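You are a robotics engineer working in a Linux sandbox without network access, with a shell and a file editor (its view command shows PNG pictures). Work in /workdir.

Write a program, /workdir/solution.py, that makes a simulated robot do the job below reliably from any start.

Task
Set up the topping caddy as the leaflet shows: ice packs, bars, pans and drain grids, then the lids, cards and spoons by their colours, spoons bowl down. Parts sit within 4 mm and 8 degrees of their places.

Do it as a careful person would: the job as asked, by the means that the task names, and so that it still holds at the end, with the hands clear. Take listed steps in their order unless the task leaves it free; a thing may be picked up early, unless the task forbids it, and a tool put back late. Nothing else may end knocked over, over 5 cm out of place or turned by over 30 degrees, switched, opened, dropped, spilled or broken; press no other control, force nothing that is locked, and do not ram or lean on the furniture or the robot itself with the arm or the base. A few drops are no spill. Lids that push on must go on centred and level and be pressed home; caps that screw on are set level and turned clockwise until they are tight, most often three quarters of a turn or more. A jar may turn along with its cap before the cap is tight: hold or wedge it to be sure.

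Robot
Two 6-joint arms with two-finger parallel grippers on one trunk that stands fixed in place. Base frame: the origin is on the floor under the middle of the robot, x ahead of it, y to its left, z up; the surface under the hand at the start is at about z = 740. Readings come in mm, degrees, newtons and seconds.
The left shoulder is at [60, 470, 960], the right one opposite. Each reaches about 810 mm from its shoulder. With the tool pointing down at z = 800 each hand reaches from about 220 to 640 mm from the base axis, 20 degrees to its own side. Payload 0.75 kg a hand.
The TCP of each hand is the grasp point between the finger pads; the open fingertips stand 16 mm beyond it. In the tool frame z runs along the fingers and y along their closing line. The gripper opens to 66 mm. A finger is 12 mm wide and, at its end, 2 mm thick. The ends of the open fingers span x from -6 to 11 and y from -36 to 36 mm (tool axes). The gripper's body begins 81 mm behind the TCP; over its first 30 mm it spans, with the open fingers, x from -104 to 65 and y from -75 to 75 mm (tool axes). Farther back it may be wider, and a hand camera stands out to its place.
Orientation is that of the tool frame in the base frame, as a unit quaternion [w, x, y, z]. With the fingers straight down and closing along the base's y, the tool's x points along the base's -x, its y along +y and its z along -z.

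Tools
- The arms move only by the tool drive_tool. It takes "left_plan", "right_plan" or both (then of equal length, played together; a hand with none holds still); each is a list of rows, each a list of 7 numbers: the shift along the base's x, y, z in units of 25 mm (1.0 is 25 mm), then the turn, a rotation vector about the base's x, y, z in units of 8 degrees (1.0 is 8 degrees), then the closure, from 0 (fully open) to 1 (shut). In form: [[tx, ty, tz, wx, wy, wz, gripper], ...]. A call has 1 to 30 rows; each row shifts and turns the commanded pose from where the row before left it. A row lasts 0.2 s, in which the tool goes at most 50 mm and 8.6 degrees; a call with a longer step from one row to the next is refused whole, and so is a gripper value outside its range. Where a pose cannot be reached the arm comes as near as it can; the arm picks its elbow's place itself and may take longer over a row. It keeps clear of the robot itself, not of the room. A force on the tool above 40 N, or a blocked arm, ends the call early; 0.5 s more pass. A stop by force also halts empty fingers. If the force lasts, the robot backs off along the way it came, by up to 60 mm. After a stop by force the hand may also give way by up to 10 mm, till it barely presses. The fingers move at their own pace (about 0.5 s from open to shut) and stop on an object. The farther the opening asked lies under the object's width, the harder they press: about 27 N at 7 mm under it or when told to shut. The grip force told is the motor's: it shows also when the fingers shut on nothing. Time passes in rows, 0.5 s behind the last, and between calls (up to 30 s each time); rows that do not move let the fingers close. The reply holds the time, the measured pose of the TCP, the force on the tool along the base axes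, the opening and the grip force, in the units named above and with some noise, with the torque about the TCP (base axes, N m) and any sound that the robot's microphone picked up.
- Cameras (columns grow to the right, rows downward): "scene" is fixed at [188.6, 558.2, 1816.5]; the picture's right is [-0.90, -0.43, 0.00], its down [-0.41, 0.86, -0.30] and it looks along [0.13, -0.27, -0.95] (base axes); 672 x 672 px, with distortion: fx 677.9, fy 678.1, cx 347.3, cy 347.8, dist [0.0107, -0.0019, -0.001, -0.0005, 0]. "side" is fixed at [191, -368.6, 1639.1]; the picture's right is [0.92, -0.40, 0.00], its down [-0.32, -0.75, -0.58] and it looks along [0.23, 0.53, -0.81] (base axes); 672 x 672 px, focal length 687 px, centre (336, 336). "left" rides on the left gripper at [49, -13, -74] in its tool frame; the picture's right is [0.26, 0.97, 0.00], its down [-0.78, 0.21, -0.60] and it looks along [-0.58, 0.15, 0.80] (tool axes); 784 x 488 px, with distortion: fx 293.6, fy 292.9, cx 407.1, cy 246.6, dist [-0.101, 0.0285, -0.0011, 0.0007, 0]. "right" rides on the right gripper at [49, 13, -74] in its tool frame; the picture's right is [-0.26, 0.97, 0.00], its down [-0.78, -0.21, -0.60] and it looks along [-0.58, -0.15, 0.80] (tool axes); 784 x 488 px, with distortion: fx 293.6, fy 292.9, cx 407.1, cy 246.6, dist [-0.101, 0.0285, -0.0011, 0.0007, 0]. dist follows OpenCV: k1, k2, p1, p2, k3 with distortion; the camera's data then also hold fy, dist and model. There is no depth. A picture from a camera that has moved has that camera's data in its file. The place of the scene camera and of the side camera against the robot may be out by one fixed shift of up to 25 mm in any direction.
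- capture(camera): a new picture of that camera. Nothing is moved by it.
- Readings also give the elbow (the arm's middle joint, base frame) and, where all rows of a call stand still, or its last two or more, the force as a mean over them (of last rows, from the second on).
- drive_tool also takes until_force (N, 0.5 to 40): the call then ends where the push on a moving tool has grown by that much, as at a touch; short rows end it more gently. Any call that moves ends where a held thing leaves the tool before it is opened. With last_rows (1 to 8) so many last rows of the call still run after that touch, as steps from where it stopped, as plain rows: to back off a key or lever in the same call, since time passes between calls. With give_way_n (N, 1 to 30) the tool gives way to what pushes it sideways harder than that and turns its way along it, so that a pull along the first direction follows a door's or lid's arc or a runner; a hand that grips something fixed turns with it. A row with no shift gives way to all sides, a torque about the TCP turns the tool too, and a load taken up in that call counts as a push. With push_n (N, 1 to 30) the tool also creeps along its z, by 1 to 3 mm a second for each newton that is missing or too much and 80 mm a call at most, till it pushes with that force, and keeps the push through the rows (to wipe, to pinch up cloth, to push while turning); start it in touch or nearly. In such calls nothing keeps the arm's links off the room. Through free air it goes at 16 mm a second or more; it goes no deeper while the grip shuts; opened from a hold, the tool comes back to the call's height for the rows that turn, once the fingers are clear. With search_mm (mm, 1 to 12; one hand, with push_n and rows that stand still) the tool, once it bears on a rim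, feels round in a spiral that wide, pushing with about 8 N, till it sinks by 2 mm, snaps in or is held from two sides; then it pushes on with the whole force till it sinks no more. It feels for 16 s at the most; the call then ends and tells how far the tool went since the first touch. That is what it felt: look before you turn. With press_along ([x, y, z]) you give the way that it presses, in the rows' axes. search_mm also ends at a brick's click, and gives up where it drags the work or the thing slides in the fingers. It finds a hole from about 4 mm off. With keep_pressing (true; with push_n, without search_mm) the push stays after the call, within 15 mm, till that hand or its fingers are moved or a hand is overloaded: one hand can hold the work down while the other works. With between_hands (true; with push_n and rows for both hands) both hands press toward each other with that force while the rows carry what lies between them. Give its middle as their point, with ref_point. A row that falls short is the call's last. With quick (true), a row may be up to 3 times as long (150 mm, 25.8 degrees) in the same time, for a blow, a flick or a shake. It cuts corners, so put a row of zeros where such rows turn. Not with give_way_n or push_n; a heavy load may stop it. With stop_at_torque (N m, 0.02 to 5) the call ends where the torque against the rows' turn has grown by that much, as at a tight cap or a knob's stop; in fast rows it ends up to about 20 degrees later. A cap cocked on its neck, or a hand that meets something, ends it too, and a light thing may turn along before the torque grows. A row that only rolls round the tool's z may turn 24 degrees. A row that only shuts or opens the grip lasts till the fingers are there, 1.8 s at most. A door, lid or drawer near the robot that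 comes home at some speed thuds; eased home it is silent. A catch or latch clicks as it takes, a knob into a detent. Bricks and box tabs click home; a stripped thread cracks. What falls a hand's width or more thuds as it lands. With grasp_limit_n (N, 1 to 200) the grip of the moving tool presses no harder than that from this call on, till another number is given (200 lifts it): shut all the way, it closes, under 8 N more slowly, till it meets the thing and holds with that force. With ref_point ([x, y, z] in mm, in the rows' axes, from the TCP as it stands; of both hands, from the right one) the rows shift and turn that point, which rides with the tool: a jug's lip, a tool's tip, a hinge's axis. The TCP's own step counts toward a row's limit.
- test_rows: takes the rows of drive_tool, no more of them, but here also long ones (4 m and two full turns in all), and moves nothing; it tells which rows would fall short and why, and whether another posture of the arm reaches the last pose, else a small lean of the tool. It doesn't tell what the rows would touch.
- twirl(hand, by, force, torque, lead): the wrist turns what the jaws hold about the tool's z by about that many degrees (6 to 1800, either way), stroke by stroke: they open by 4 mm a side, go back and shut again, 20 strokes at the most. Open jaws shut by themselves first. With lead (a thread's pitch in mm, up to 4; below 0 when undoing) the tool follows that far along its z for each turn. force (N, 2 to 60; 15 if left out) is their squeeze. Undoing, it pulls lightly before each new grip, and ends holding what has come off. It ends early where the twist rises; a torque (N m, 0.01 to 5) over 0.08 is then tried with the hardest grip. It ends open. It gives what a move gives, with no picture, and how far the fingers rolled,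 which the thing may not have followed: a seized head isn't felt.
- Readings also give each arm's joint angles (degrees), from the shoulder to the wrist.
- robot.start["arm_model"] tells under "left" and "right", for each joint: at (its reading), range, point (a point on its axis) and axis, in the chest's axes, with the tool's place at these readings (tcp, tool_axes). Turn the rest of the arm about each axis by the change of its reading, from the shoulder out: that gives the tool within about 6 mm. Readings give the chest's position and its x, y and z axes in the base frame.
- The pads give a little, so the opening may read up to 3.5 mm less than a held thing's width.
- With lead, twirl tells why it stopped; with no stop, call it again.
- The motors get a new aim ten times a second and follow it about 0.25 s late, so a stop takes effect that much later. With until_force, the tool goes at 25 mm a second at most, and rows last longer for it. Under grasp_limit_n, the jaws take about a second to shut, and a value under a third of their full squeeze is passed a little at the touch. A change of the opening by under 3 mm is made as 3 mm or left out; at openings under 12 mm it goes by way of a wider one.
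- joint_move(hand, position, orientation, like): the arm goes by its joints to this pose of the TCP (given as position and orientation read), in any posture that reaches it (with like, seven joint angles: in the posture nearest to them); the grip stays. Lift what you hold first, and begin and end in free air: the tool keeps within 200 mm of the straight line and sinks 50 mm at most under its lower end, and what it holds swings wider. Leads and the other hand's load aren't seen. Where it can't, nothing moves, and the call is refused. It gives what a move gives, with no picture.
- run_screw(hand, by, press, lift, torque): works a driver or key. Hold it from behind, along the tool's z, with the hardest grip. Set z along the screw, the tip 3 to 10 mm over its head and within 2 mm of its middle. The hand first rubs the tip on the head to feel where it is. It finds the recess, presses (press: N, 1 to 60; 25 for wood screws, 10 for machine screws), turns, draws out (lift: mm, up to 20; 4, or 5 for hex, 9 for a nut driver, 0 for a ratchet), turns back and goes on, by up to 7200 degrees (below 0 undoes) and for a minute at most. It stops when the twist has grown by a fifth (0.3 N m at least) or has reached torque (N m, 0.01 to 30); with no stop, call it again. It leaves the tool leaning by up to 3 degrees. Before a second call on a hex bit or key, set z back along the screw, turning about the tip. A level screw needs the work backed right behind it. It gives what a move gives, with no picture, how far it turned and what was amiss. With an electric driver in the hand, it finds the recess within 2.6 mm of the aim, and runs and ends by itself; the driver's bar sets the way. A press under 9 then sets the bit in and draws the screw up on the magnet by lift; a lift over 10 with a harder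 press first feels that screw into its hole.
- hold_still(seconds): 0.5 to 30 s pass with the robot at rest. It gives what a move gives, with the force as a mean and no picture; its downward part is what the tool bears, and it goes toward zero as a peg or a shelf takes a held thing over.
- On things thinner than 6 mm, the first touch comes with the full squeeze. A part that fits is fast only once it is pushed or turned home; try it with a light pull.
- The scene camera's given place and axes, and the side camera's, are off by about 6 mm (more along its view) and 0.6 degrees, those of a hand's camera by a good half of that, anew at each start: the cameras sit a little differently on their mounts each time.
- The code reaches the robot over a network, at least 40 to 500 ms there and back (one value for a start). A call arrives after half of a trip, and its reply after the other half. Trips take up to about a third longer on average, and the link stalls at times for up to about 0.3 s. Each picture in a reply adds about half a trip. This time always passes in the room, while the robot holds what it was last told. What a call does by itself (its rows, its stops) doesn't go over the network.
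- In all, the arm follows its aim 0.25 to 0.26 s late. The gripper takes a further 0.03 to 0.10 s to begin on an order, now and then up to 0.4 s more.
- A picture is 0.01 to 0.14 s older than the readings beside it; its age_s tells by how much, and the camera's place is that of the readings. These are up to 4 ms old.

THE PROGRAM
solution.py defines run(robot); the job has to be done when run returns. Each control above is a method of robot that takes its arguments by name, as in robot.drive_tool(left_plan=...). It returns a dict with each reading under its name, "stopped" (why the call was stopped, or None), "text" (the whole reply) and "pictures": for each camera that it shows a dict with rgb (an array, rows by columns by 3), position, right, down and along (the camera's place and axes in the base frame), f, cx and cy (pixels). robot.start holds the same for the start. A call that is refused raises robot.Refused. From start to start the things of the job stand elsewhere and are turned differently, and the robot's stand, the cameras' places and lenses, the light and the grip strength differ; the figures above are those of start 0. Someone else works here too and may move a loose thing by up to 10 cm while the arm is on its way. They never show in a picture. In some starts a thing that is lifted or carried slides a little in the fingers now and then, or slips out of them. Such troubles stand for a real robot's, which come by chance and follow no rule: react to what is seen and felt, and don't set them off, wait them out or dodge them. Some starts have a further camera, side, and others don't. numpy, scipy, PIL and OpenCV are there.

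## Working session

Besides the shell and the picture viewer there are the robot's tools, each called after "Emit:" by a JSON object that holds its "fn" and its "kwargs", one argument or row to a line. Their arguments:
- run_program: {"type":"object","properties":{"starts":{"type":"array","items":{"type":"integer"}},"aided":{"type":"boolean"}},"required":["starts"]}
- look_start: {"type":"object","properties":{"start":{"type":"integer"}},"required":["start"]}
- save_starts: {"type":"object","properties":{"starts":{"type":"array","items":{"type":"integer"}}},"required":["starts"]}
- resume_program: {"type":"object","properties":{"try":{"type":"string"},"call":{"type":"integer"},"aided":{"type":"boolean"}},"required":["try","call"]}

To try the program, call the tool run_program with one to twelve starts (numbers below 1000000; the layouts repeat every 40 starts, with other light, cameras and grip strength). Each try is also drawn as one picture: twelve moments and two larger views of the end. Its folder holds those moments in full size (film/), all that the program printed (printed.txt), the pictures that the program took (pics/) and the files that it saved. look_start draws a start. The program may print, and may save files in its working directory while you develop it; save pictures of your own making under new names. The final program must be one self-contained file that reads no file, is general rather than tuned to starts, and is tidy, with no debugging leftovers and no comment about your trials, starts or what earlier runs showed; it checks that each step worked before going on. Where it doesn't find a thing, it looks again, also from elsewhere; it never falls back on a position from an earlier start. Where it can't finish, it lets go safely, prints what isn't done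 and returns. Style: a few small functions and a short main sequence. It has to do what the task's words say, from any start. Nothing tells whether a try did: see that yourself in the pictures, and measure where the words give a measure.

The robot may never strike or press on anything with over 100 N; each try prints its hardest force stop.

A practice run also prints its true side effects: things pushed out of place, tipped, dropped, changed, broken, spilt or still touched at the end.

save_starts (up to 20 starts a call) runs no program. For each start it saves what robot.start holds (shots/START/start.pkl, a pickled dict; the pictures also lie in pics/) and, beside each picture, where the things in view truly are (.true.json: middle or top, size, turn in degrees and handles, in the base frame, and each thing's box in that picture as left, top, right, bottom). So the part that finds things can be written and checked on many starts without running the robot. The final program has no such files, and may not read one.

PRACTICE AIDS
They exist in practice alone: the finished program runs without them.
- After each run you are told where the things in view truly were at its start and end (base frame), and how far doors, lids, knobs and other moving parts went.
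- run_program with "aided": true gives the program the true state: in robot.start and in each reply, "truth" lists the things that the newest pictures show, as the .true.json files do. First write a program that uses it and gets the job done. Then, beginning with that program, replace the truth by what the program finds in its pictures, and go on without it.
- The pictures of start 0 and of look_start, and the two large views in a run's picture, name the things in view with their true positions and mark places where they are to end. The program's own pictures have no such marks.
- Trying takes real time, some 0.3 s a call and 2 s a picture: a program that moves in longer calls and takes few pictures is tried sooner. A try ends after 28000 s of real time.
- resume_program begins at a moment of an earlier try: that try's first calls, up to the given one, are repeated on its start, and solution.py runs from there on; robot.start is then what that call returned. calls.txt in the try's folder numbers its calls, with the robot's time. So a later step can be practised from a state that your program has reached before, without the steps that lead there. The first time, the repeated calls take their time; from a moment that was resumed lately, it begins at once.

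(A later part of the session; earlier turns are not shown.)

Emit:
{"fn": "run_program", "kwargs": {
  "starts": [53,54,57,58,61,65,69,75]
}}

```text
start 53: the program ran to its end; ended at 139 s after 51 calls; force stops 0; side effects: none; picture: runs/018_start53/film.png
truly, at the start (base frame, mm): topping caddy middle [517.0, 116.0, 775.0], turned -81.0 degrees; ice pack middle [564.0, -99.0, 754.0], turned -92.0 degrees; pan bar middle [416.0, -281.0, 756.0], turned -89.0 degrees; ice pack middle [565.0, -177.0, 754.0], turned -86.0 degrees; pan bar middle [443.0, -326.0, 757.0], turned 110.0 degrees; topping pan middle [405.0, 510.0, 769.0], turned -89.0 degrees; drain grid middle [409.0, -99.0, 758.0], turned -89.0 degrees; yellow pan lid middle [548.0, 418.0, 758.0], turned -89.0 degrees; cheese card middle [639.0, 332.0, 764.0], turned -89.0 degrees; yellow topping spoon middle [583.0, -275.0, 753.0], turned 91.0 degrees; topping pan middle [407.0, 416.0, 769.0], turned -89.0 degrees; drain grid middle [409.0, -165.0, 758.0], turned -89.0 degrees; green pan lid middle [549.0, 324.0, 758.0], turned -89.0 degrees; chives card middle [636.0, 508.0, 764.0], turned -89.0 degrees; green topping spoon middle [583.0, -313.0, 753.0], turned 91.0 degrees; topping pan middle [408.0, 322.0, 769.0], turned -89.0 degrees
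truly, at the end (base frame, mm): topping caddy middle [517.0, 116.0, 775.0], turned -81.0 degrees; ice pack middle [564.0, -99.0, 754.0], turned -92.0 degrees; pan bar middle [416.0, -281.0, 756.0], turned -89.0 degrees; ice pack middle [565.0, -177.0, 754.0], turned -86.0 degrees; pan bar middle [443.0, -326.0, 757.0], turned 110.0 degrees; topping pan middle [405.0, 510.0, 769.0], turned -89.0 degrees; drain grid middle [409.0, -99.0, 758.0], turned -89.0 degrees; yellow pan lid middle [548.0, 418.0, 758.0], turned -89.0 degrees; cheese card middle [639.0, 332.0, 764.0], turned -89.0 degrees; yellow topping spoon middle [583.0, -275.0, 753.0], turned 91.0 degrees; topping pan middle [407.0, 416.0, 769.0], turned -89.0 degrees; drain grid middle [409.0, -165.0, 758.0], turned -89.0 degrees; green pan lid middle [549.0, 324.0, 758.0], turned -89.0 degrees; chives card middle [636.0, 508.0, 764.0], turned -89.0 degrees; green topping spoon middle [583.0, -313.0, 753.0], turned 91.0 degrees; topping pan middle [408.0, 322.0, 769.0], turned -89.0 degrees
calls 51 real 73 s, in robot 49 s, cpu 12 s alarm True

start 54: the program ran to its end; ended at 122 s after 51 calls; force stops 0; side effects: none; picture: runs/018_start54/film.png
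truly, at the start (base frame, mm): topping caddy middle [518.0, 96.0, 775.0], turned -97.0 degrees; ice pack middle [567.0, -95.0, 754.0], turned -93.0 degrees; pan bar middle [445.0, -344.0, 746.0], turned 88.0 degrees; ice pack middle [567.0, -173.0, 754.0], turned -87.0 degrees; pan bar middle [417.0, -311.0, 756.0], turned -90.0 degrees; topping pan middle [408.0, 509.0, 769.0], turned -90.0 degrees; drain grid middle [412.0, -93.0, 758.0], turned -90.0 degrees; yellow pan lid middle [549.0, 415.0, 758.0], turned -90.0 degrees; cheese card middle [639.0, 327.0, 764.0], turned -90.0 degrees; yellow topping spoon middle [584.0, -271.0, 753.0], turned 90.0 degrees; topping pan middle [408.0, 415.0, 769.0], turned -90.0 degrees; drain grid middle [412.0, -159.0, 758.0], turned -90.0 degrees; green pan lid middle [549.0, 321.0, 758.0], turned -90.0 degrees; chives card middle [639.0, 503.0, 764.0], turned -90.0 degrees; green topping spoon middle [584.0, -309.0, 753.0], turned 90.0 degrees; topping pan middle [408.0, 321.0, 769.0], turned -90.0 degrees
truly, at the end (base frame, mm): topping caddy middle [518.0, 96.0, 775.0], turned -97.0 degrees; ice pack middle [567.0, -95.0, 754.0], turned -93.0 degrees; pan bar middle [445.0, -344.0, 746.0], turned 88.0 degrees; ice pack middle [567.0, -173.0, 754.0], turned -87.0 degrees; pan bar middle [417.0, -311.0, 756.0], turned -90.0 degrees; topping pan middle [408.0, 509.0, 769.0], turned -90.0 degrees; drain grid middle [412.0, -93.0, 758.0], turned -90.0 degrees; yellow pan lid middle [549.0, 415.0, 758.0], turned -90.0 degrees; cheese card middle [639.0, 327.0, 764.0], turned -90.0 degrees; yellow topping spoon middle [584.0, -271.0, 753.0], turned 90.0 degrees; topping pan middle [408.0, 415.0, 769.0], turned -90.0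 degrees; drain grid middle [412.0, -159.0, 758.0], turned -90.0 degrees; green pan lid middle [549.0, 321.0, 758.0], turned -90.0 degrees; chives card middle [639.0, 503.0, 764.0], turned -90.0 degrees; green topping spoon middle [584.0, -309.0, 753.0], turned 90.0 degrees; topping pan middle [408.0, 321.0, 769.0], turned -90.0 degrees
calls 51 real 67 s, in robot 44 s, cpu 12 s alarm True

start 57: the program ran to its end; ended at 137 s after 51 calls; force stops 0; side effects: none; picture: runs/018_start57/film.png
truly, at the start (base frame, mm): topping caddy middle [499.0, 71.0, 775.0], turned -84.0 degrees; ice pack middle [564.0, -124.0, 754.0], turned -90.0 degrees; pan bar middle [423.0, -311.0, 756.0], turned -87.0 degrees; ice pack middle [568.0, -202.0, 754.0], turned -84.0 degrees; pan bar middle [371.0, -382.0, 756.0], turned 52.0 degrees; topping pan middle [408.0, 459.0, 769.0], turned -90.0 degrees; drain grid middle [409.0, -129.0, 758.0], turned -87.0 degrees; yellow pan lid middle [549.0, 365.0, 758.0], turned -90.0 degrees; cheese card middle [639.0, 277.0, 764.0], turned -90.0 degrees; yellow topping spoon middle [590.0, -299.0, 753.0], turned 93.0 degrees; topping pan middle [408.0, 365.0, 769.0], turned -90.0 degrees; drain grid middle [412.0, -195.0, 758.0], turned -87.0 degrees; green pan lid middle [549.0, 271.0, 758.0], turned -90.0 degrees; chives card middle [639.0, 453.0, 764.0], turned -90.0 degrees; green topping spoon middle [592.0, -337.0, 753.0], turned 93.0 degrees; topping pan middle [408.0, 271.0, 769.0], turned -90.0 degrees
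truly, at the end (base frame, mm): topping caddy middle [499.0, 71.0, 775.0], turned -84.0 degrees; ice pack middle [564.0, -124.0, 754.0], turned -90.0 degrees; pan bar middle [423.0, -311.0, 756.0], turned -87.0 degrees; ice pack middle [568.0, -202.0, 754.0], turned -84.0 degrees; pan bar middle [371.0, -382.0, 756.0], turned 52.0 degrees; topping pan middle [408.0, 459.0, 769.0], turned -90.0 degrees; drain grid middle [409.0, -129.0, 758.0], turned -87.0 degrees; yellow pan lid middle [549.0, 365.0, 758.0], turned -90.0 degrees; cheese card middle [639.0, 277.0, 764.0], turned -90.0 degrees; yellow topping spoon middle [590.0, -299.0, 753.0], turned 93.0 degrees; topping pan middle [408.0, 365.0, 769.0], turned -90.0 degrees; drain grid middle [412.0, -195.0, 758.0], turned -87.0 degrees; green pan lid middle [549.0, 271.0, 758.0], turned -90.0 degrees; chives card middle [639.0, 453.0, 764.0], turned -90.0 degrees; green topping spoon middle [592.0, -337.0, 753.0], turned 93.0 degrees; topping pan middle [408.0, 271.0, 769.0], turned -90.0 degrees
calls 51 real 73 s, in robot 48 s, cpu 12 s alarm True

start 58: the program ran to its end; ended at 130 s after 51 calls; force stops 0; side effects: none; picture: runs/018_start58/film.png
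truly, at the start (base frame, mm): topping caddy middle [470.0, 87.0, 775.0], turned -90.0 degrees; ice pack middle [567.0, -95.0, 754.0], turned -93.0 degrees; pan bar middle [417.0, -275.0, 756.0], turned -90.0 degrees; ice pack middle [567.0, -173.0, 754.0], turned -87.0 degrees; pan bar middle [440.0, -342.0, 756.0], turned 69.0 degrees; topping pan middle [397.0, 506.0, 769.0], turned -90.0 degrees; drain grid middle [412.0, -93.0, 758.0], turned -90.0 degrees; yellow pan lid middle [538.0, 412.0, 758.0], turned -90.0 degrees; cheese card middle [628.0, 324.0, 764.0], turned -90.0 degrees; yellow topping spoon middle [585.0, -271.0, 753.0], turned 90.0 degrees; topping pan middle [397.0, 412.0, 769.0], turned -90.0 degrees; drain grid middle [412.0, -159.0, 758.0], turned -90.0 degrees; green pan lid middle [538.0, 318.0, 758.0], turned -90.0 degrees; chives card middle [628.0, 500.0, 764.0], turned -90.0 degrees; green topping spoon middle [585.0, -309.0, 753.0], turned 90.0 degrees; topping pan middle [397.0, 318.0, 769.0], turned -90.0 degrees
truly, at the end (base frame, mm): topping caddy middle [470.0, 87.0, 775.0], turned -90.0 degrees; ice pack middle [567.0, -95.0, 754.0], turned -93.0 degrees; pan bar middle [417.0, -275.0, 756.0], turned -90.0 degrees; ice pack middle [567.0, -173.0, 754.0], turned -87.0 degrees; pan bar middle [440.0, -342.0, 756.0], turned 69.0 degrees; topping pan middle [397.0, 506.0, 769.0], turned -90.0 degrees; drain grid middle [412.0, -93.0, 758.0], turned -90.0 degrees; yellow pan lid middle [538.0, 412.0, 758.0], turned -90.0 degrees; cheese card middle [628.0, 324.0, 764.0], turned -90.0 degrees; yellow topping spoon middle [585.0, -271.0, 753.0], turned 90.0 degrees; topping pan middle [397.0, 412.0, 769.0], turned -90.0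 degrees; drain grid middle [412.0, -159.0, 758.0], turned -90.0 degrees; green pan lid middle [538.0, 318.0, 758.0], turned -90.0 degrees; chives card middle [628.0, 500.0, 764.0], turned -90.0 degrees; green topping spoon middle [585.0, -309.0, 753.0], turned 90.0 degrees; topping pan middle [397.0, 318.0, 769.0], turned -90.0 degrees
calls 51 real 65 s, in robot 44 s, cpu 12 s alarm True

start 61: the program ran to its end; ended at 130 s after 51 calls; force stops 0; side effects: none; picture: runs/018_start61/film.png
truly, at the start (base frame, mm): topping caddy middle [479.0, 95.0, 775.0], turned -175.0 degrees; ice pack middle [580.0, -114.0, 754.0], turned -98.0 degrees; pan bar middle [415.0, -281.0, 756.0], turned -95.0 degrees; ice pack middle [573.0, -192.0, 754.0], turned -92.0 degrees; pan bar middle [413.0, -347.0, 746.0], turned -94.0 degrees; topping pan middle [408.0, 509.0, 769.0], turned -90.0 degrees; drain grid middle [426.0, -99.0, 758.0], turned -95.0 degrees; yellow pan lid middle [549.0, 415.0, 758.0], turned -90.0 degrees; cheese card middle [639.0, 327.0, 764.0], turned -90.0 degrees; yellow topping spoon middle [582.0, -291.0, 753.0], turned 85.0 degrees; topping pan middle [408.0, 415.0, 769.0], turned -90.0 degrees; drain grid middle [420.0, -165.0, 758.0], turned -95.0 degrees; green pan lid middle [549.0, 321.0, 758.0], turned -90.0 degrees; chives card middle [639.0, 503.0, 764.0], turned -90.0 degrees; green topping spoon middle [579.0, -329.0, 753.0], turned 85.0 degrees; topping pan middle [408.0, 321.0, 769.0], turned -90.0 degrees
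truly, at the end (base frame, mm): topping caddy middle [479.0, 95.0, 775.0], turned -175.0 degrees; ice pack middle [580.0, -114.0, 754.0], turned -98.0 degrees; pan bar middle [415.0, -281.0, 756.0], turned -95.0 degrees; ice pack middle [573.0, -192.0, 754.0], turned -92.0 degrees; pan bar middle [413.0, -347.0, 746.0], turned -94.0 degrees; topping pan middle [408.0, 509.0, 769.0], turned -90.0 degrees; drain grid middle [426.0, -99.0, 758.0], turned -95.0 degrees; yellow pan lid middle [549.0, 415.0, 758.0], turned -90.0 degrees; cheese card middle [639.0, 327.0, 764.0], turned -90.0 degrees; yellow topping spoon middle [582.0, -291.0, 753.0], turned 85.0 degrees; topping pan middle [408.0, 415.0, 769.0], turned -90.0 degrees; drain grid middle [420.0, -165.0, 758.0], turned -95.0 degrees; green pan lid middle [549.0, 321.0, 758.0], turned -90.0 degrees; chives card middle [639.0, 503.0, 764.0], turned -90.0 degrees; green topping spoon middle [579.0, -329.0, 753.0], turned 85.0 degrees; topping pan middle [408.0, 321.0, 769.0], turned -90.0 degrees
calls 51 real 65 s, in robot 45 s, cpu 12 s alarm True

start 65: the program ran to its end; ended at 136 s after 51 calls; force stops 0; side effects: none; picture: runs/018_start65/film.png
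truly, at the start (base frame, mm): topping caddy middle [554.0, 158.0, 775.0], turned -77.0 degrees; ice pack middle [611.0, -54.0, 754.0], turned -89.0 degrees; pan bar middle [473.0, -243.0, 756.0], turned -86.0 degrees; ice pack middle [616.0, -132.0, 754.0], turned -83.0 degrees; pan bar middle [419.0, -295.0, 757.0], turned -75.0 degrees; topping pan middle [458.0, 559.0, 769.0], turned -90.0 degrees; drain grid middle [456.0, -62.0, 758.0], turned -86.0 degrees; yellow pan lid middle [599.0, 465.0, 758.0], turned -90.0 degrees; cheese card middle [689.0, 377.0, 764.0], turned -90.0 degrees; yellow topping spoon middle [640.0, -228.0, 753.0], turned 94.0 degrees; topping pan middle [458.0, 465.0, 769.0], turned -90.0 degrees; drain grid middle [460.0, -128.0, 758.0], turned -86.0 degrees; green pan lid middle [599.0, 371.0, 758.0], turned -90.0 degrees; chives card middle [689.0, 553.0, 764.0], turned -90.0 degrees; green topping spoon middle [642.0, -266.0, 753.0], turned 94.0 degrees; topping pan middle [458.0, 371.0, 769.0], turned -90.0 degrees
truly, at the end (base frame, mm): topping caddy middle [554.0, 158.0, 775.0], turned -77.0 degrees; ice pack middle [611.0, -54.0, 754.0], turned -89.0 degrees; pan bar middle [473.0, -243.0, 756.0], turned -86.0 degrees; ice pack middle [616.0, -132.0, 754.0], turned -83.0 degrees; pan bar middle [419.0, -295.0, 757.0], turned -75.0 degrees; topping pan middle [458.0, 559.0, 769.0], turned -90.0 degrees; drain grid middle [456.0, -62.0, 758.0], turned -86.0 degrees; yellow pan lid middle [599.0, 465.0, 758.0], turned -90.0 degrees; cheese card middle [689.0, 377.0, 764.0], turned -90.0 degrees; yellow topping spoon middle [640.0, -228.0, 753.0], turned 94.0 degrees; topping pan middle [458.0, 465.0, 769.0], turned -90.0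 degrees; drain grid middle [460.0, -128.0, 758.0], turned -86.0 degrees; green pan lid middle [599.0, 371.0, 758.0], turned -90.0 degrees; chives card middle [689.0, 553.0, 764.0], turned -90.0 degrees; green topping spoon middle [642.0, -266.0, 753.0], turned 94.0 degrees; topping pan middle [458.0, 371.0, 769.0], turned -90.0 degrees
calls 51 real 66 s, in robot 47 s, cpu 12 s alarm True

start 69: the program ran to its end; ended at 126 s after 51 calls; force stops 0; side effects: none; picture: runs/018_start69/film.png
truly, at the start (base frame, mm): topping caddy middle [475.0, 211.0, 775.0], turned -90.0 degrees; ice pack middle [564.0, 3.0, 754.0], turned -95.0 degrees; pan bar middle [408.0, -172.0, 756.0], turned -92.0 degrees; ice pack middle [561.0, -75.0, 754.0], turned -89.0 degrees; pan bar middle [404.0, -253.0, 746.0], turned 73.0 degrees; topping pan middle [408.0, 609.0, 769.0], turned -90.0 degrees; drain grid middle [409.0, 10.0, 758.0], turned -92.0 degrees; yellow pan lid middle [549.0, 515.0, 758.0], turned -90.0 degrees; cheese card middle [639.0, 427.0, 764.0], turned -90.0 degrees; yellow topping spoon middle [575.0, -174.0, 753.0], turned 88.0 degrees; topping pan middle [408.0, 515.0, 769.0], turned -90.0 degrees; drain grid middle [407.0, -56.0, 758.0], turned -92.0 degrees; green pan lid middle [549.0, 421.0, 758.0], turned -90.0 degrees; chives card middle [639.0, 603.0, 764.0], turned -90.0 degrees; green topping spoon middle [574.0, -212.0, 753.0], turned 88.0 degrees; topping pan middle [408.0, 421.0, 769.0], turned -90.0 degrees
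truly, at the end (base frame, mm): topping caddy middle [475.0, 211.0, 775.0], turned -90.0 degrees; ice pack middle [564.0, 3.0, 754.0], turned -95.0 degrees; pan bar middle [408.0, -172.0, 756.0], turned -92.0 degrees; ice pack middle [561.0, -75.0, 754.0], turned -89.0 degrees; pan bar middle [404.0, -253.0, 746.0], turned 73.0 degrees; topping pan middle [408.0, 609.0, 769.0], turned -90.0 degrees; drain grid middle [409.0, 10.0, 758.0], turned -92.0 degrees; yellow pan lid middle [549.0, 515.0, 758.0], turned -90.0 degrees; cheese card middle [639.0, 427.0, 764.0], turned -90.0 degrees; yellow topping spoon middle [575.0, -174.0, 753.0], turned 88.0 degrees; topping pan middle [408.0, 515.0, 769.0], turned -90.0 degrees; drain grid middle [407.0, -56.0, 758.0], turned -92.0 degrees; green pan lid middle [549.0, 421.0, 758.0], turned -90.0 degrees; chives card middle [639.0, 603.0, 764.0], turned -90.0 degrees; green topping spoon middle [574.0, -212.0, 753.0], turned 88.0 degrees; topping pan middle [408.0, 421.0, 769.0], turned -90.0 degrees
calls 51 real 65 s, in robot 44 s, cpu 12 s alarm True

start 75: the program ran to its end; ended at 139 s after 51 calls; force stops 0; side effects: none; picture: runs/018_start75/film.png
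truly, at the start (base frame, mm): topping caddy middle [516.0, 214.0, 775.0], turned -87.0 degrees; ice pack middle [617.0, 5.0, 754.0], turned -93.0 degrees; pan bar middle [467.0, -175.0, 756.0], turned -90.0 degrees; ice pack middle [617.0, -73.0, 754.0], turned -87.0 degrees; pan bar middle [458.0, -245.0, 756.0], turned -58.0 degrees; topping pan middle [458.0, 609.0, 769.0], turned -90.0 degrees; drain grid middle [439.0, 36.0, 760.0], turned 87.0 degrees; yellow pan lid middle [599.0, 515.0, 758.0], turned -90.0 degrees; cheese card middle [689.0, 427.0, 764.0], turned -90.0 degrees; yellow topping spoon middle [634.0, -171.0, 753.0], turned 90.0 degrees; topping pan middle [458.0, 515.0, 769.0], turned -90.0 degrees; drain grid middle [462.0, -59.0, 758.0], turned -90.0 degrees; green pan lid middle [599.0, 421.0, 758.0], turned -90.0 degrees; chives card middle [689.0, 603.0, 764.0], turned -90.0 degrees; green topping spoon middle [634.0, -209.0, 753.0], turned 90.0 degrees; topping pan middle [458.0, 421.0, 769.0], turned -90.0 degrees
truly, at the end (base frame, mm): topping caddy middle [516.0, 214.0, 775.0], turned -87.0 degrees; ice pack middle [617.0, 5.0, 754.0], turned -93.0 degrees; pan bar middle [467.0, -175.0, 756.0], turned -90.0 degrees; ice pack middle [617.0, -73.0, 754.0], turned -87.0 degrees; pan bar middle [458.0, -245.0, 756.0], turned -58.0 degrees; topping pan middle [458.0, 609.0, 769.0], turned -90.0 degrees; drain grid middle [439.0, 36.0, 760.0], turned 87.0 degrees; yellow pan lid middle [599.0, 515.0, 758.0], turned -90.0 degrees; cheese card middle [689.0, 427.0, 764.0], turned -90.0 degrees; yellow topping spoon middle [634.0, -171.0, 753.0], turned 90.0 degrees; topping pan middle [458.0, 515.0, 769.0], turned -90.0 degrees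; drain grid middle [462.0, -59.0, 758.0], turned -90.0 degrees; green pan lid middle [599.0, 421.0, 758.0], turned -90.0 degrees; chives card middle [689.0, 603.0, 764.0], turned -90.0 degrees; green topping spoon middle [634.0, -209.0, 753.0], turned 90.0 degrees; topping pan middle [458.0, 421.0, 769.0], turned -90.0 degrees
calls 51 real 66 s, in robot 47 s, cpu 12 s alarm True
```

```bash
cd /workdir; ls; wc -l src/*; ls dev; cat src/a_geometry.py src/b_shapes.py
```

```text
dev
log.txt
pics
runs
shots
solution.py
src
start0
v
   75 src/a_geometry.py
  212 src/b_shapes.py
  291 src/c_vision.py
  278 src/d_arm.py
  156 src/e_table.py
  233 src/f_plan.py
  242 src/g_find.py
  147 src/h_hands.py
   69 src/i_job.py
 1703 total
b1.pkl
b2.pkl
bs.py
build.py
cad.pkl
cad2.pkl
cad3.pkl
cal1.py
cal2.py
common.py
d8.py
ds.py
ed.py
ev.py
ev2.py
exp_head.py
fing.pkl
kin.py
lg.sh
lib.py
m2.py
m_caddy.py
m_caddy2.py
m_caddy3.py
m_fing.py
m_pan.py
m_parts.py
m_spoon.py
meas.py
mv.py
o1.txt
o2.txt
obs0.pkl
obs13.pkl
obs19.pkl
obs21.pkl
obs3.pkl
obs31.pkl
obs4.pkl
obs7.pkl
ov.py
p4.py
p5.py
parts.pkl
q1.py
q2.py
q3.py
q4.py
q5.py
q6.py
q7.py
sim.py
sm.sh
src_010
src_013
src_014
t.py
t2.py
t3.py
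t4.py
worlds.py
x_data.py
x_data2.py
x_guard.py
x_lim.py
x_log.py
x_probe.py
x_probe2.py
x_probe3.py
x_probe4.py
x_probe5.py
zo.py
"""Sets up the topping caddy: ice packs, bars, pans, drain grids, lids, cards and spoons.

Lengths are in mm and angles in degrees. A pose is a 4 x 4 matrix, in the base frame unless
its name says otherwise. Everything is found by fitting its shape to hand-camera pictures.
"""
import functools
import itertools
from dataclasses import dataclass, field, replace

import cv2
import numpy as np

TABLE = 740.0
TRAY_FLOOR = TABLE + 4
UP = np.array([0.0, 0.0, 1.0])


# ---------------------------------------------------------------- poses

def rotation(vector):
    return cv2.Rodrigues(np.radians(np.asarray(vector, float)))[0]


def pose(at=(0, 0, 0), turn=(0, 0, 0)):
    """The pose at a point, turned by a rotation vector or a rotation matrix."""
    matrix = np.eye(4)
    matrix[:3, :3] = turn if np.ndim(turn) == 2 else rotation(turn)
    matrix[:3, 3] = at
    return matrix


def turned(x=0.0, y=0.0, z=0.0):
    return pose(turn=(x, y, z))


def raised(place, height):
    return pose((0, 0, height)) @ place


def invert(place):
    return pose(-place[:3, :3].T @ place[:3, 3], place[:3, :3].T)


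def carry(place, points):
    return np.asarray(points, float) @ place[:3, :3].T + place[:3, 3]


def from_twist(vector):
    return pose(vector[:3], vector[3:])


def to_twist(place):
    return np.r_[place[:3, 3], np.degrees(cv2.Rodrigues(place[:3, :3].copy())[0].ravel())]


def offset(origin, place):
    """Shift and turn of a pose, in the axes of another."""
    return to_twist(invert(origin) @ place)


def yaw_of(place):
    return np.degrees(np.arctan2(place[1, 0], place[0, 0]))


def tilt_of(place):
    return np.degrees(np.arccos(np.clip(place[2, 2], -1, 1)))


def squared_up(axes):
    u, _, v = np.linalg.svd(np.array(axes, float).T)
    return u @ v


def unit(vectors):
    return vectors / (np.linalg.norm(vectors, axis=-1, keepdims=True) + 1e-12)


# ---------------------------------------------------------------- shapes

def box(x, y, z):
    """A box from three spans; a single number spans that far to both sides of zero."""
    return np.array([(-s, s) if np.isscalar(s) else sorted(s) for s in (x, y, z)], float).T


def corners(block):
    return np.array(list(itertools.product(*block.T)))


def line(start, end, step=3.0):
    """Samples of a straight edge: rows of point and direction."""
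    start, end = np.array(start, float), np.array(end, float)
    count = max(1, round(np.linalg.norm(end - start) / step))
    points = start + (np.arange(count)[:, None] + 0.5) / count * (end - start)
    return np.hstack([points, np.tile(unit(end - start), (count, 1))])


def rounded(x, y, z, radius, facets=5):
    """The corner points of a level rectangle with round corners."""
    points = []
    for quarter, (sx, sy) in enumerate([(1, 1), (-1, 1), (-1, -1), (1, -1)]):
        for angle in np.radians(90 * quarter + np.linspace(0, 90, facets)):
            points.append((sx * (x - radius) + radius * np.cos(angle),
                           sy * (y - radius) + radius * np.sin(angle), z))
    return np.array(points)


def ring(x, y, z, radius=0.0, step=3.0):
    points = rounded(x, y, z, radius, 4 if radius else 1)
    return np.vstack([line(a, b, step) for a, b in zip(points, np.roll(points, -1, 0))])


def walls(outer, inner, z, at=(0, 0)):
    """The four boxes between two rectangles, each given by its half sizes."""
    sides = [box((s * inner[0], s * outer[0]), outer[1], z) for s in (-1, 1)]
    sides += [box(outer[0], (s * inner[1], s * outer[1]), z) for s in (-1, 1)]
    return [side + (*at, 0) for side in sides]


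def creases(blocks, step):
    """Samples of the edges that the union of some boxes really has."""
    blocks, samples = np.array(blocks), []
    for block in blocks:
        for a, b in itertools.combinations(corners(block), 2):
            if np.count_nonzero(a - b) != 1 or np.linalg.norm(a - b) < 5:
                continue
            edge = line(a, b, step)
            u, v = 0.2 * np.eye(3)[a == b]
            around = edge[:, None, None, :3] + np.array([u + v, u - v, v - u, -u - v])[:, None]
            filled = ((around > blocks[:, 0]) & (around < blocks[:, 1])).all(3).any(2).sum(1)
            samples.append(edge[filled % 2 == 1])
    return np.vstack(samples)


@dataclass(eq=False)
class Shape:
    """A kind of thing as it lies flat: z up, y along it, the origin under its middle."""
    name: str
    blocks: list                # boxes that fill it roughly
    edges: np.ndarray = None    # grey things are known by their edges,
    hulls: list = None          # coloured things by the outline of their convex pieces
    marks: np.ndarray = None    # the level edges, or the points in and around it, to search for
    turns: tuple = (0, 180)     # the turns about z that leave it the same

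    def __post_init__(self):
        self.blocks = np.array(self.blocks)
        self.bounds = np.array([self.blocks[:, 0].min(0), self.blocks[:, 1].max(0)])


def in_and_around(inside, around):
    return np.vstack([np.c_[inside, np.full(len(inside), 1 / len(inside))],
                      np.c_[around, np.full(len(around), -1 / len(around))]])


LANES = {"yellow": -76.0, "green": 0.0, "red": 76.0}    # along the caddy, as on the leaflet


def caddy_shape():
    blocks = [box(122, (-108, 94), (0, 12)), *walls((122, 67.7), (108.2, 53.6), (0, 58))]
    for side in (-1, 1):
        blocks += [box((side * 108.2, side * 122), 67.7, (58, 70)),
                   box(122, (side * 63.6, side * 67.7), (58, 70))]
        blocks += [box(x, (side * 53.6, side * 67.7), (58, 70))
                   for x in ((-122, -44.8), (-31.2, 31.2), (44.8, 122))]
        blocks += [box(1.9, 43.5, (12, 15)) + (side * x, 0, 0) for x in (20.8, 79.6)]
    for x in LANES.values():
        blocks += walls((17.5, 10.5), (13.5, 6.5), (10, 70), (x, 74.1))
        blocks += walls((29, 7.5), (26.2, 2.5), (10, 26), (x, -96.1))
    edges = creases(blocks, 7)
    return Shape("caddy", blocks, edges, marks=edges[edges[:, 2] > 69.9], turns=(0,))


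def tray_shape():
    blocks = [box(140, 165, (0, 4)), *walls((140, 165), (134, 159), (0, 12))]
    return Shape("tray", blocks, ring(140, 165, 10, 15, 8), marks=ring(140, 165, 10, 15, 16))


def rails_shape():
    """The strips in a tray that the spoons and bars lie on."""
    blocks = [box((20, 130), (y - 2.5, y + 2.5), (4, 10)) for y in (37.5, 107.5)]
    blocks += [box((62, 128), (y - 2.5, y + 2.5), (4, 10)) for y in (-45.5, -125.5)]
    return Shape("rails", blocks, creases(blocks, 4))


def smooth_box(block, radius, corner):
    """The corner points of a box with rounded edges."""
    (x, y, z), middle = (block[1] - block[0]) / 2, block.mean(0)
    levels = [(radius * (1 - np.cos(a)), z - radius * (1 - np.sin(a))) for a in np.radians([0, 30, 60, 90])]
    return middle + np.vstack([rounded(x - inset, y - inset, side * height, corner - inset)
                               for inset, height in levels for side in (-1, 1)])


def ice_shape():
    blocks = [box(25, 47.5, (0, 20))]
    marks = in_and_around(ring(21, 43, 14, 0, 12)[:, :3], ring(33, 55, 14, 0, 14)[:, :3])
    return Shape("ice pack", blocks, hulls=[smooth_box(blocks[0], 4, 5.5)], marks=marks)


def bar_shape():
    blocks = [box(6, 62.5, (0, 12))]
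    ends = creases(blocks, 0.8)
    edges = [ends[abs(ends[:, 4]) < 0.5], *(line((x, -60, z), (x, 60, z), 4) for x in (-6, 6) for z in (0, 12))]
    marks = [line((x, -60, 12), (x, 60, 12), 6) for x in (-6, 6)] + [line((-5, y, 12), (5, y, 12), 1) for y in (-62.5, 62.5)]
    return Shape("bar", blocks, np.vstack(edges), marks=np.vstack(marks))


def pan_shape():
    blocks = [box(29.5, 51, (0, 3)), *walls((29.5, 51), (27, 48.5), (0, 39)),
              *walls((35, 57.5), (27, 48.5), (36, 39)), *walls((35, 57.5), (32.3, 54.8), (36, 50))]
    edges = [ring(35, 57.5, 50, 9), ring(32.3, 54.8, 50, 6.5), ring(27, 48.5, 39, 7),
             ring(35, 57.5, 36, 9)]
    return Shape("pan", blocks, np.vstack(edges), marks=np.vstack(edges[:3])[::3])


def grid_shape():
    blocks = [box(24.5, 46, (0, 9)), box(12, 2.5, (9, 29))]
    slots = np.vstack([line((-20, y + side, 9), (20, y + side, 9), 5)
                       for y in 8.6 * np.arange(-4.5, 5) for side in (-1.25, 1.25)])
    plate, tab = ring(24.5, 46, 9), creases(blocks[1:], 3)
    return Shape("drain grid", blocks, np.vstack([plate, slots, tab[tab[:, 2] > 10]]),
                 marks=np.vstack([plate[::2], slots[::3]]))


def lid_shape():
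    blocks = [box(31, 53.5, (0, 8)), box(35, 57.5, (8, 11)), box(6, 20, (11, 29))]
    hulls = [np.vstack([rounded(35, 57.5, z, 7.5) for z in (8, 11)]),
             np.vstack([rounded(31, 53.5, z, 6) for z in (0, 8)]), corners(blocks[2])]
    marks = in_and_around(ring(30, 52, 10, 0, 14)[:, :3], ring(41, 63, 10, 0, 16)[:, :3])
    return Shape("lid", blocks, hulls=hulls, marks=marks)


def card_shape():
    blocks = [box(25, 1.5, (0, 40))]
    inside = [(x, 0, z) for x in np.linspace(-22, 22, 7) for z in (19, 37)]
    around = [(x, 0, z) for x in (-31, 31) for z in (19, 37)] + [(x, 0, 52) for x in (-16, 0, 16)]
    around += [(x, 0, -14) for x in (-16, 0, 16)]
    return Shape("card", blocks, hulls=[corners(blocks[0])], marks=in_and_around(inside, around))


def spoon_shape():
    """The bowl lies at -y with its hollow up."""
    blocks = [box(6, (-30, 62.5), (2.5, 7.5)), box(12, (-62.5, -28), (0.5, 8.5))]
    bowl = [(11.9 * size * np.cos(a), 17.4 * size * np.sin(a) - 45.1, z)
            for a in np.radians(np.arange(0, 360, 15)) for size, z in ((1, 8.3), (0.95, 4.5), (0.55, 0.5))]
    inside = [(0, y, 6) for y in range(-20, 60, 9)] + [(x, -46, 8) for x in (-8, -8, 8, 8)]
    around = [(x, y, 6) for x in (-12, 12) for y in range(-15, 60, 14)] + [(0, 69, 6), (0, -69, 6)]
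    return Shape("spoon", blocks, hulls=[smooth_box(blocks[0], 1.5, 1.6), np.array(bowl)],
                 marks=in_and_around(inside, around), turns=(0,))


CADDY, TRAY, RAILS = caddy_shape(), tray_shape(), rails_shape()
ICE, BAR, PAN, GRID = ice_shape(), bar_shape(), pan_shape(), grid_shape()
LID, CARD, SPOON = lid_shape(), card_shape(), spoon_shape()
HOLDER = Shape("card holder", [box(20, (side * 2, side * 7.5), (0, 14)) for side in (-1, 1)])


@dataclass(eq=False)
class Thing:
    shape: Shape
    colour: str = None
    place: np.ndarray = None    # None while it is held or lost
    near: np.ndarray = None     # the point where it was last known to be
    setbacks: int = 0           # how often a step with it has gone wrong

    def __str__(self):
        return f"{self.colour or ''} {self.shape.name}".strip()


# One finger in tool axes, with y counted from its pad.
TIP = 16.0
FINGER_EDGES = [((7.5, 0, 16), (-2.3, 0, 16)), ((-2.3, 0, 16), (-25.8, 6.4, -52)),
                ((7.25, 2.2, 16), (19.2, 26.6, -42)), ((7.5, 0, 16), (18.7, 6.2, -42)),
                ((1.85, 1.6, -4), (-18.2, 7.2, -56)), ((1.85, 1.6, -4), (9.8, 6.25, -45))]
FINGER_PIECES = [
    np.array([(7.5, 0, 16), (-2.3, 0, 16), (7.3, 2.2, 16), (-2.3, 2.2, 16), (18.7, 6.2, -42),
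              (19.2, 26.6, -42), (-25.8, 6.4, -52), (-25.8, 30, -52)]),
    np.array([(14 + 13.2 * np.cos(a), y, 13.2 * np.sin(a) - 53)
              for a in np.radians(np.arange(0, 360, 30)) for y in (7, 29)]),
    np.array([(x, y, z) for x, z in ((-28, -52), (18, -52), (22, -81), (-28, -81)) for y in (6.5, 30)])]


def both_fingers(points, gap):
    return [(np.asarray(points) + (0, gap / 2, 0)) * (1, side, 1) for side in (-1, 1)]


def fingers_shape(gap):
    edges = [line(*ends, 2) for edge in FINGER_EDGES for ends in both_fingers(edge, gap)]
    return Shape("fingers", [box(1, 1, (-100, -99))], np.vstack(edges))
```

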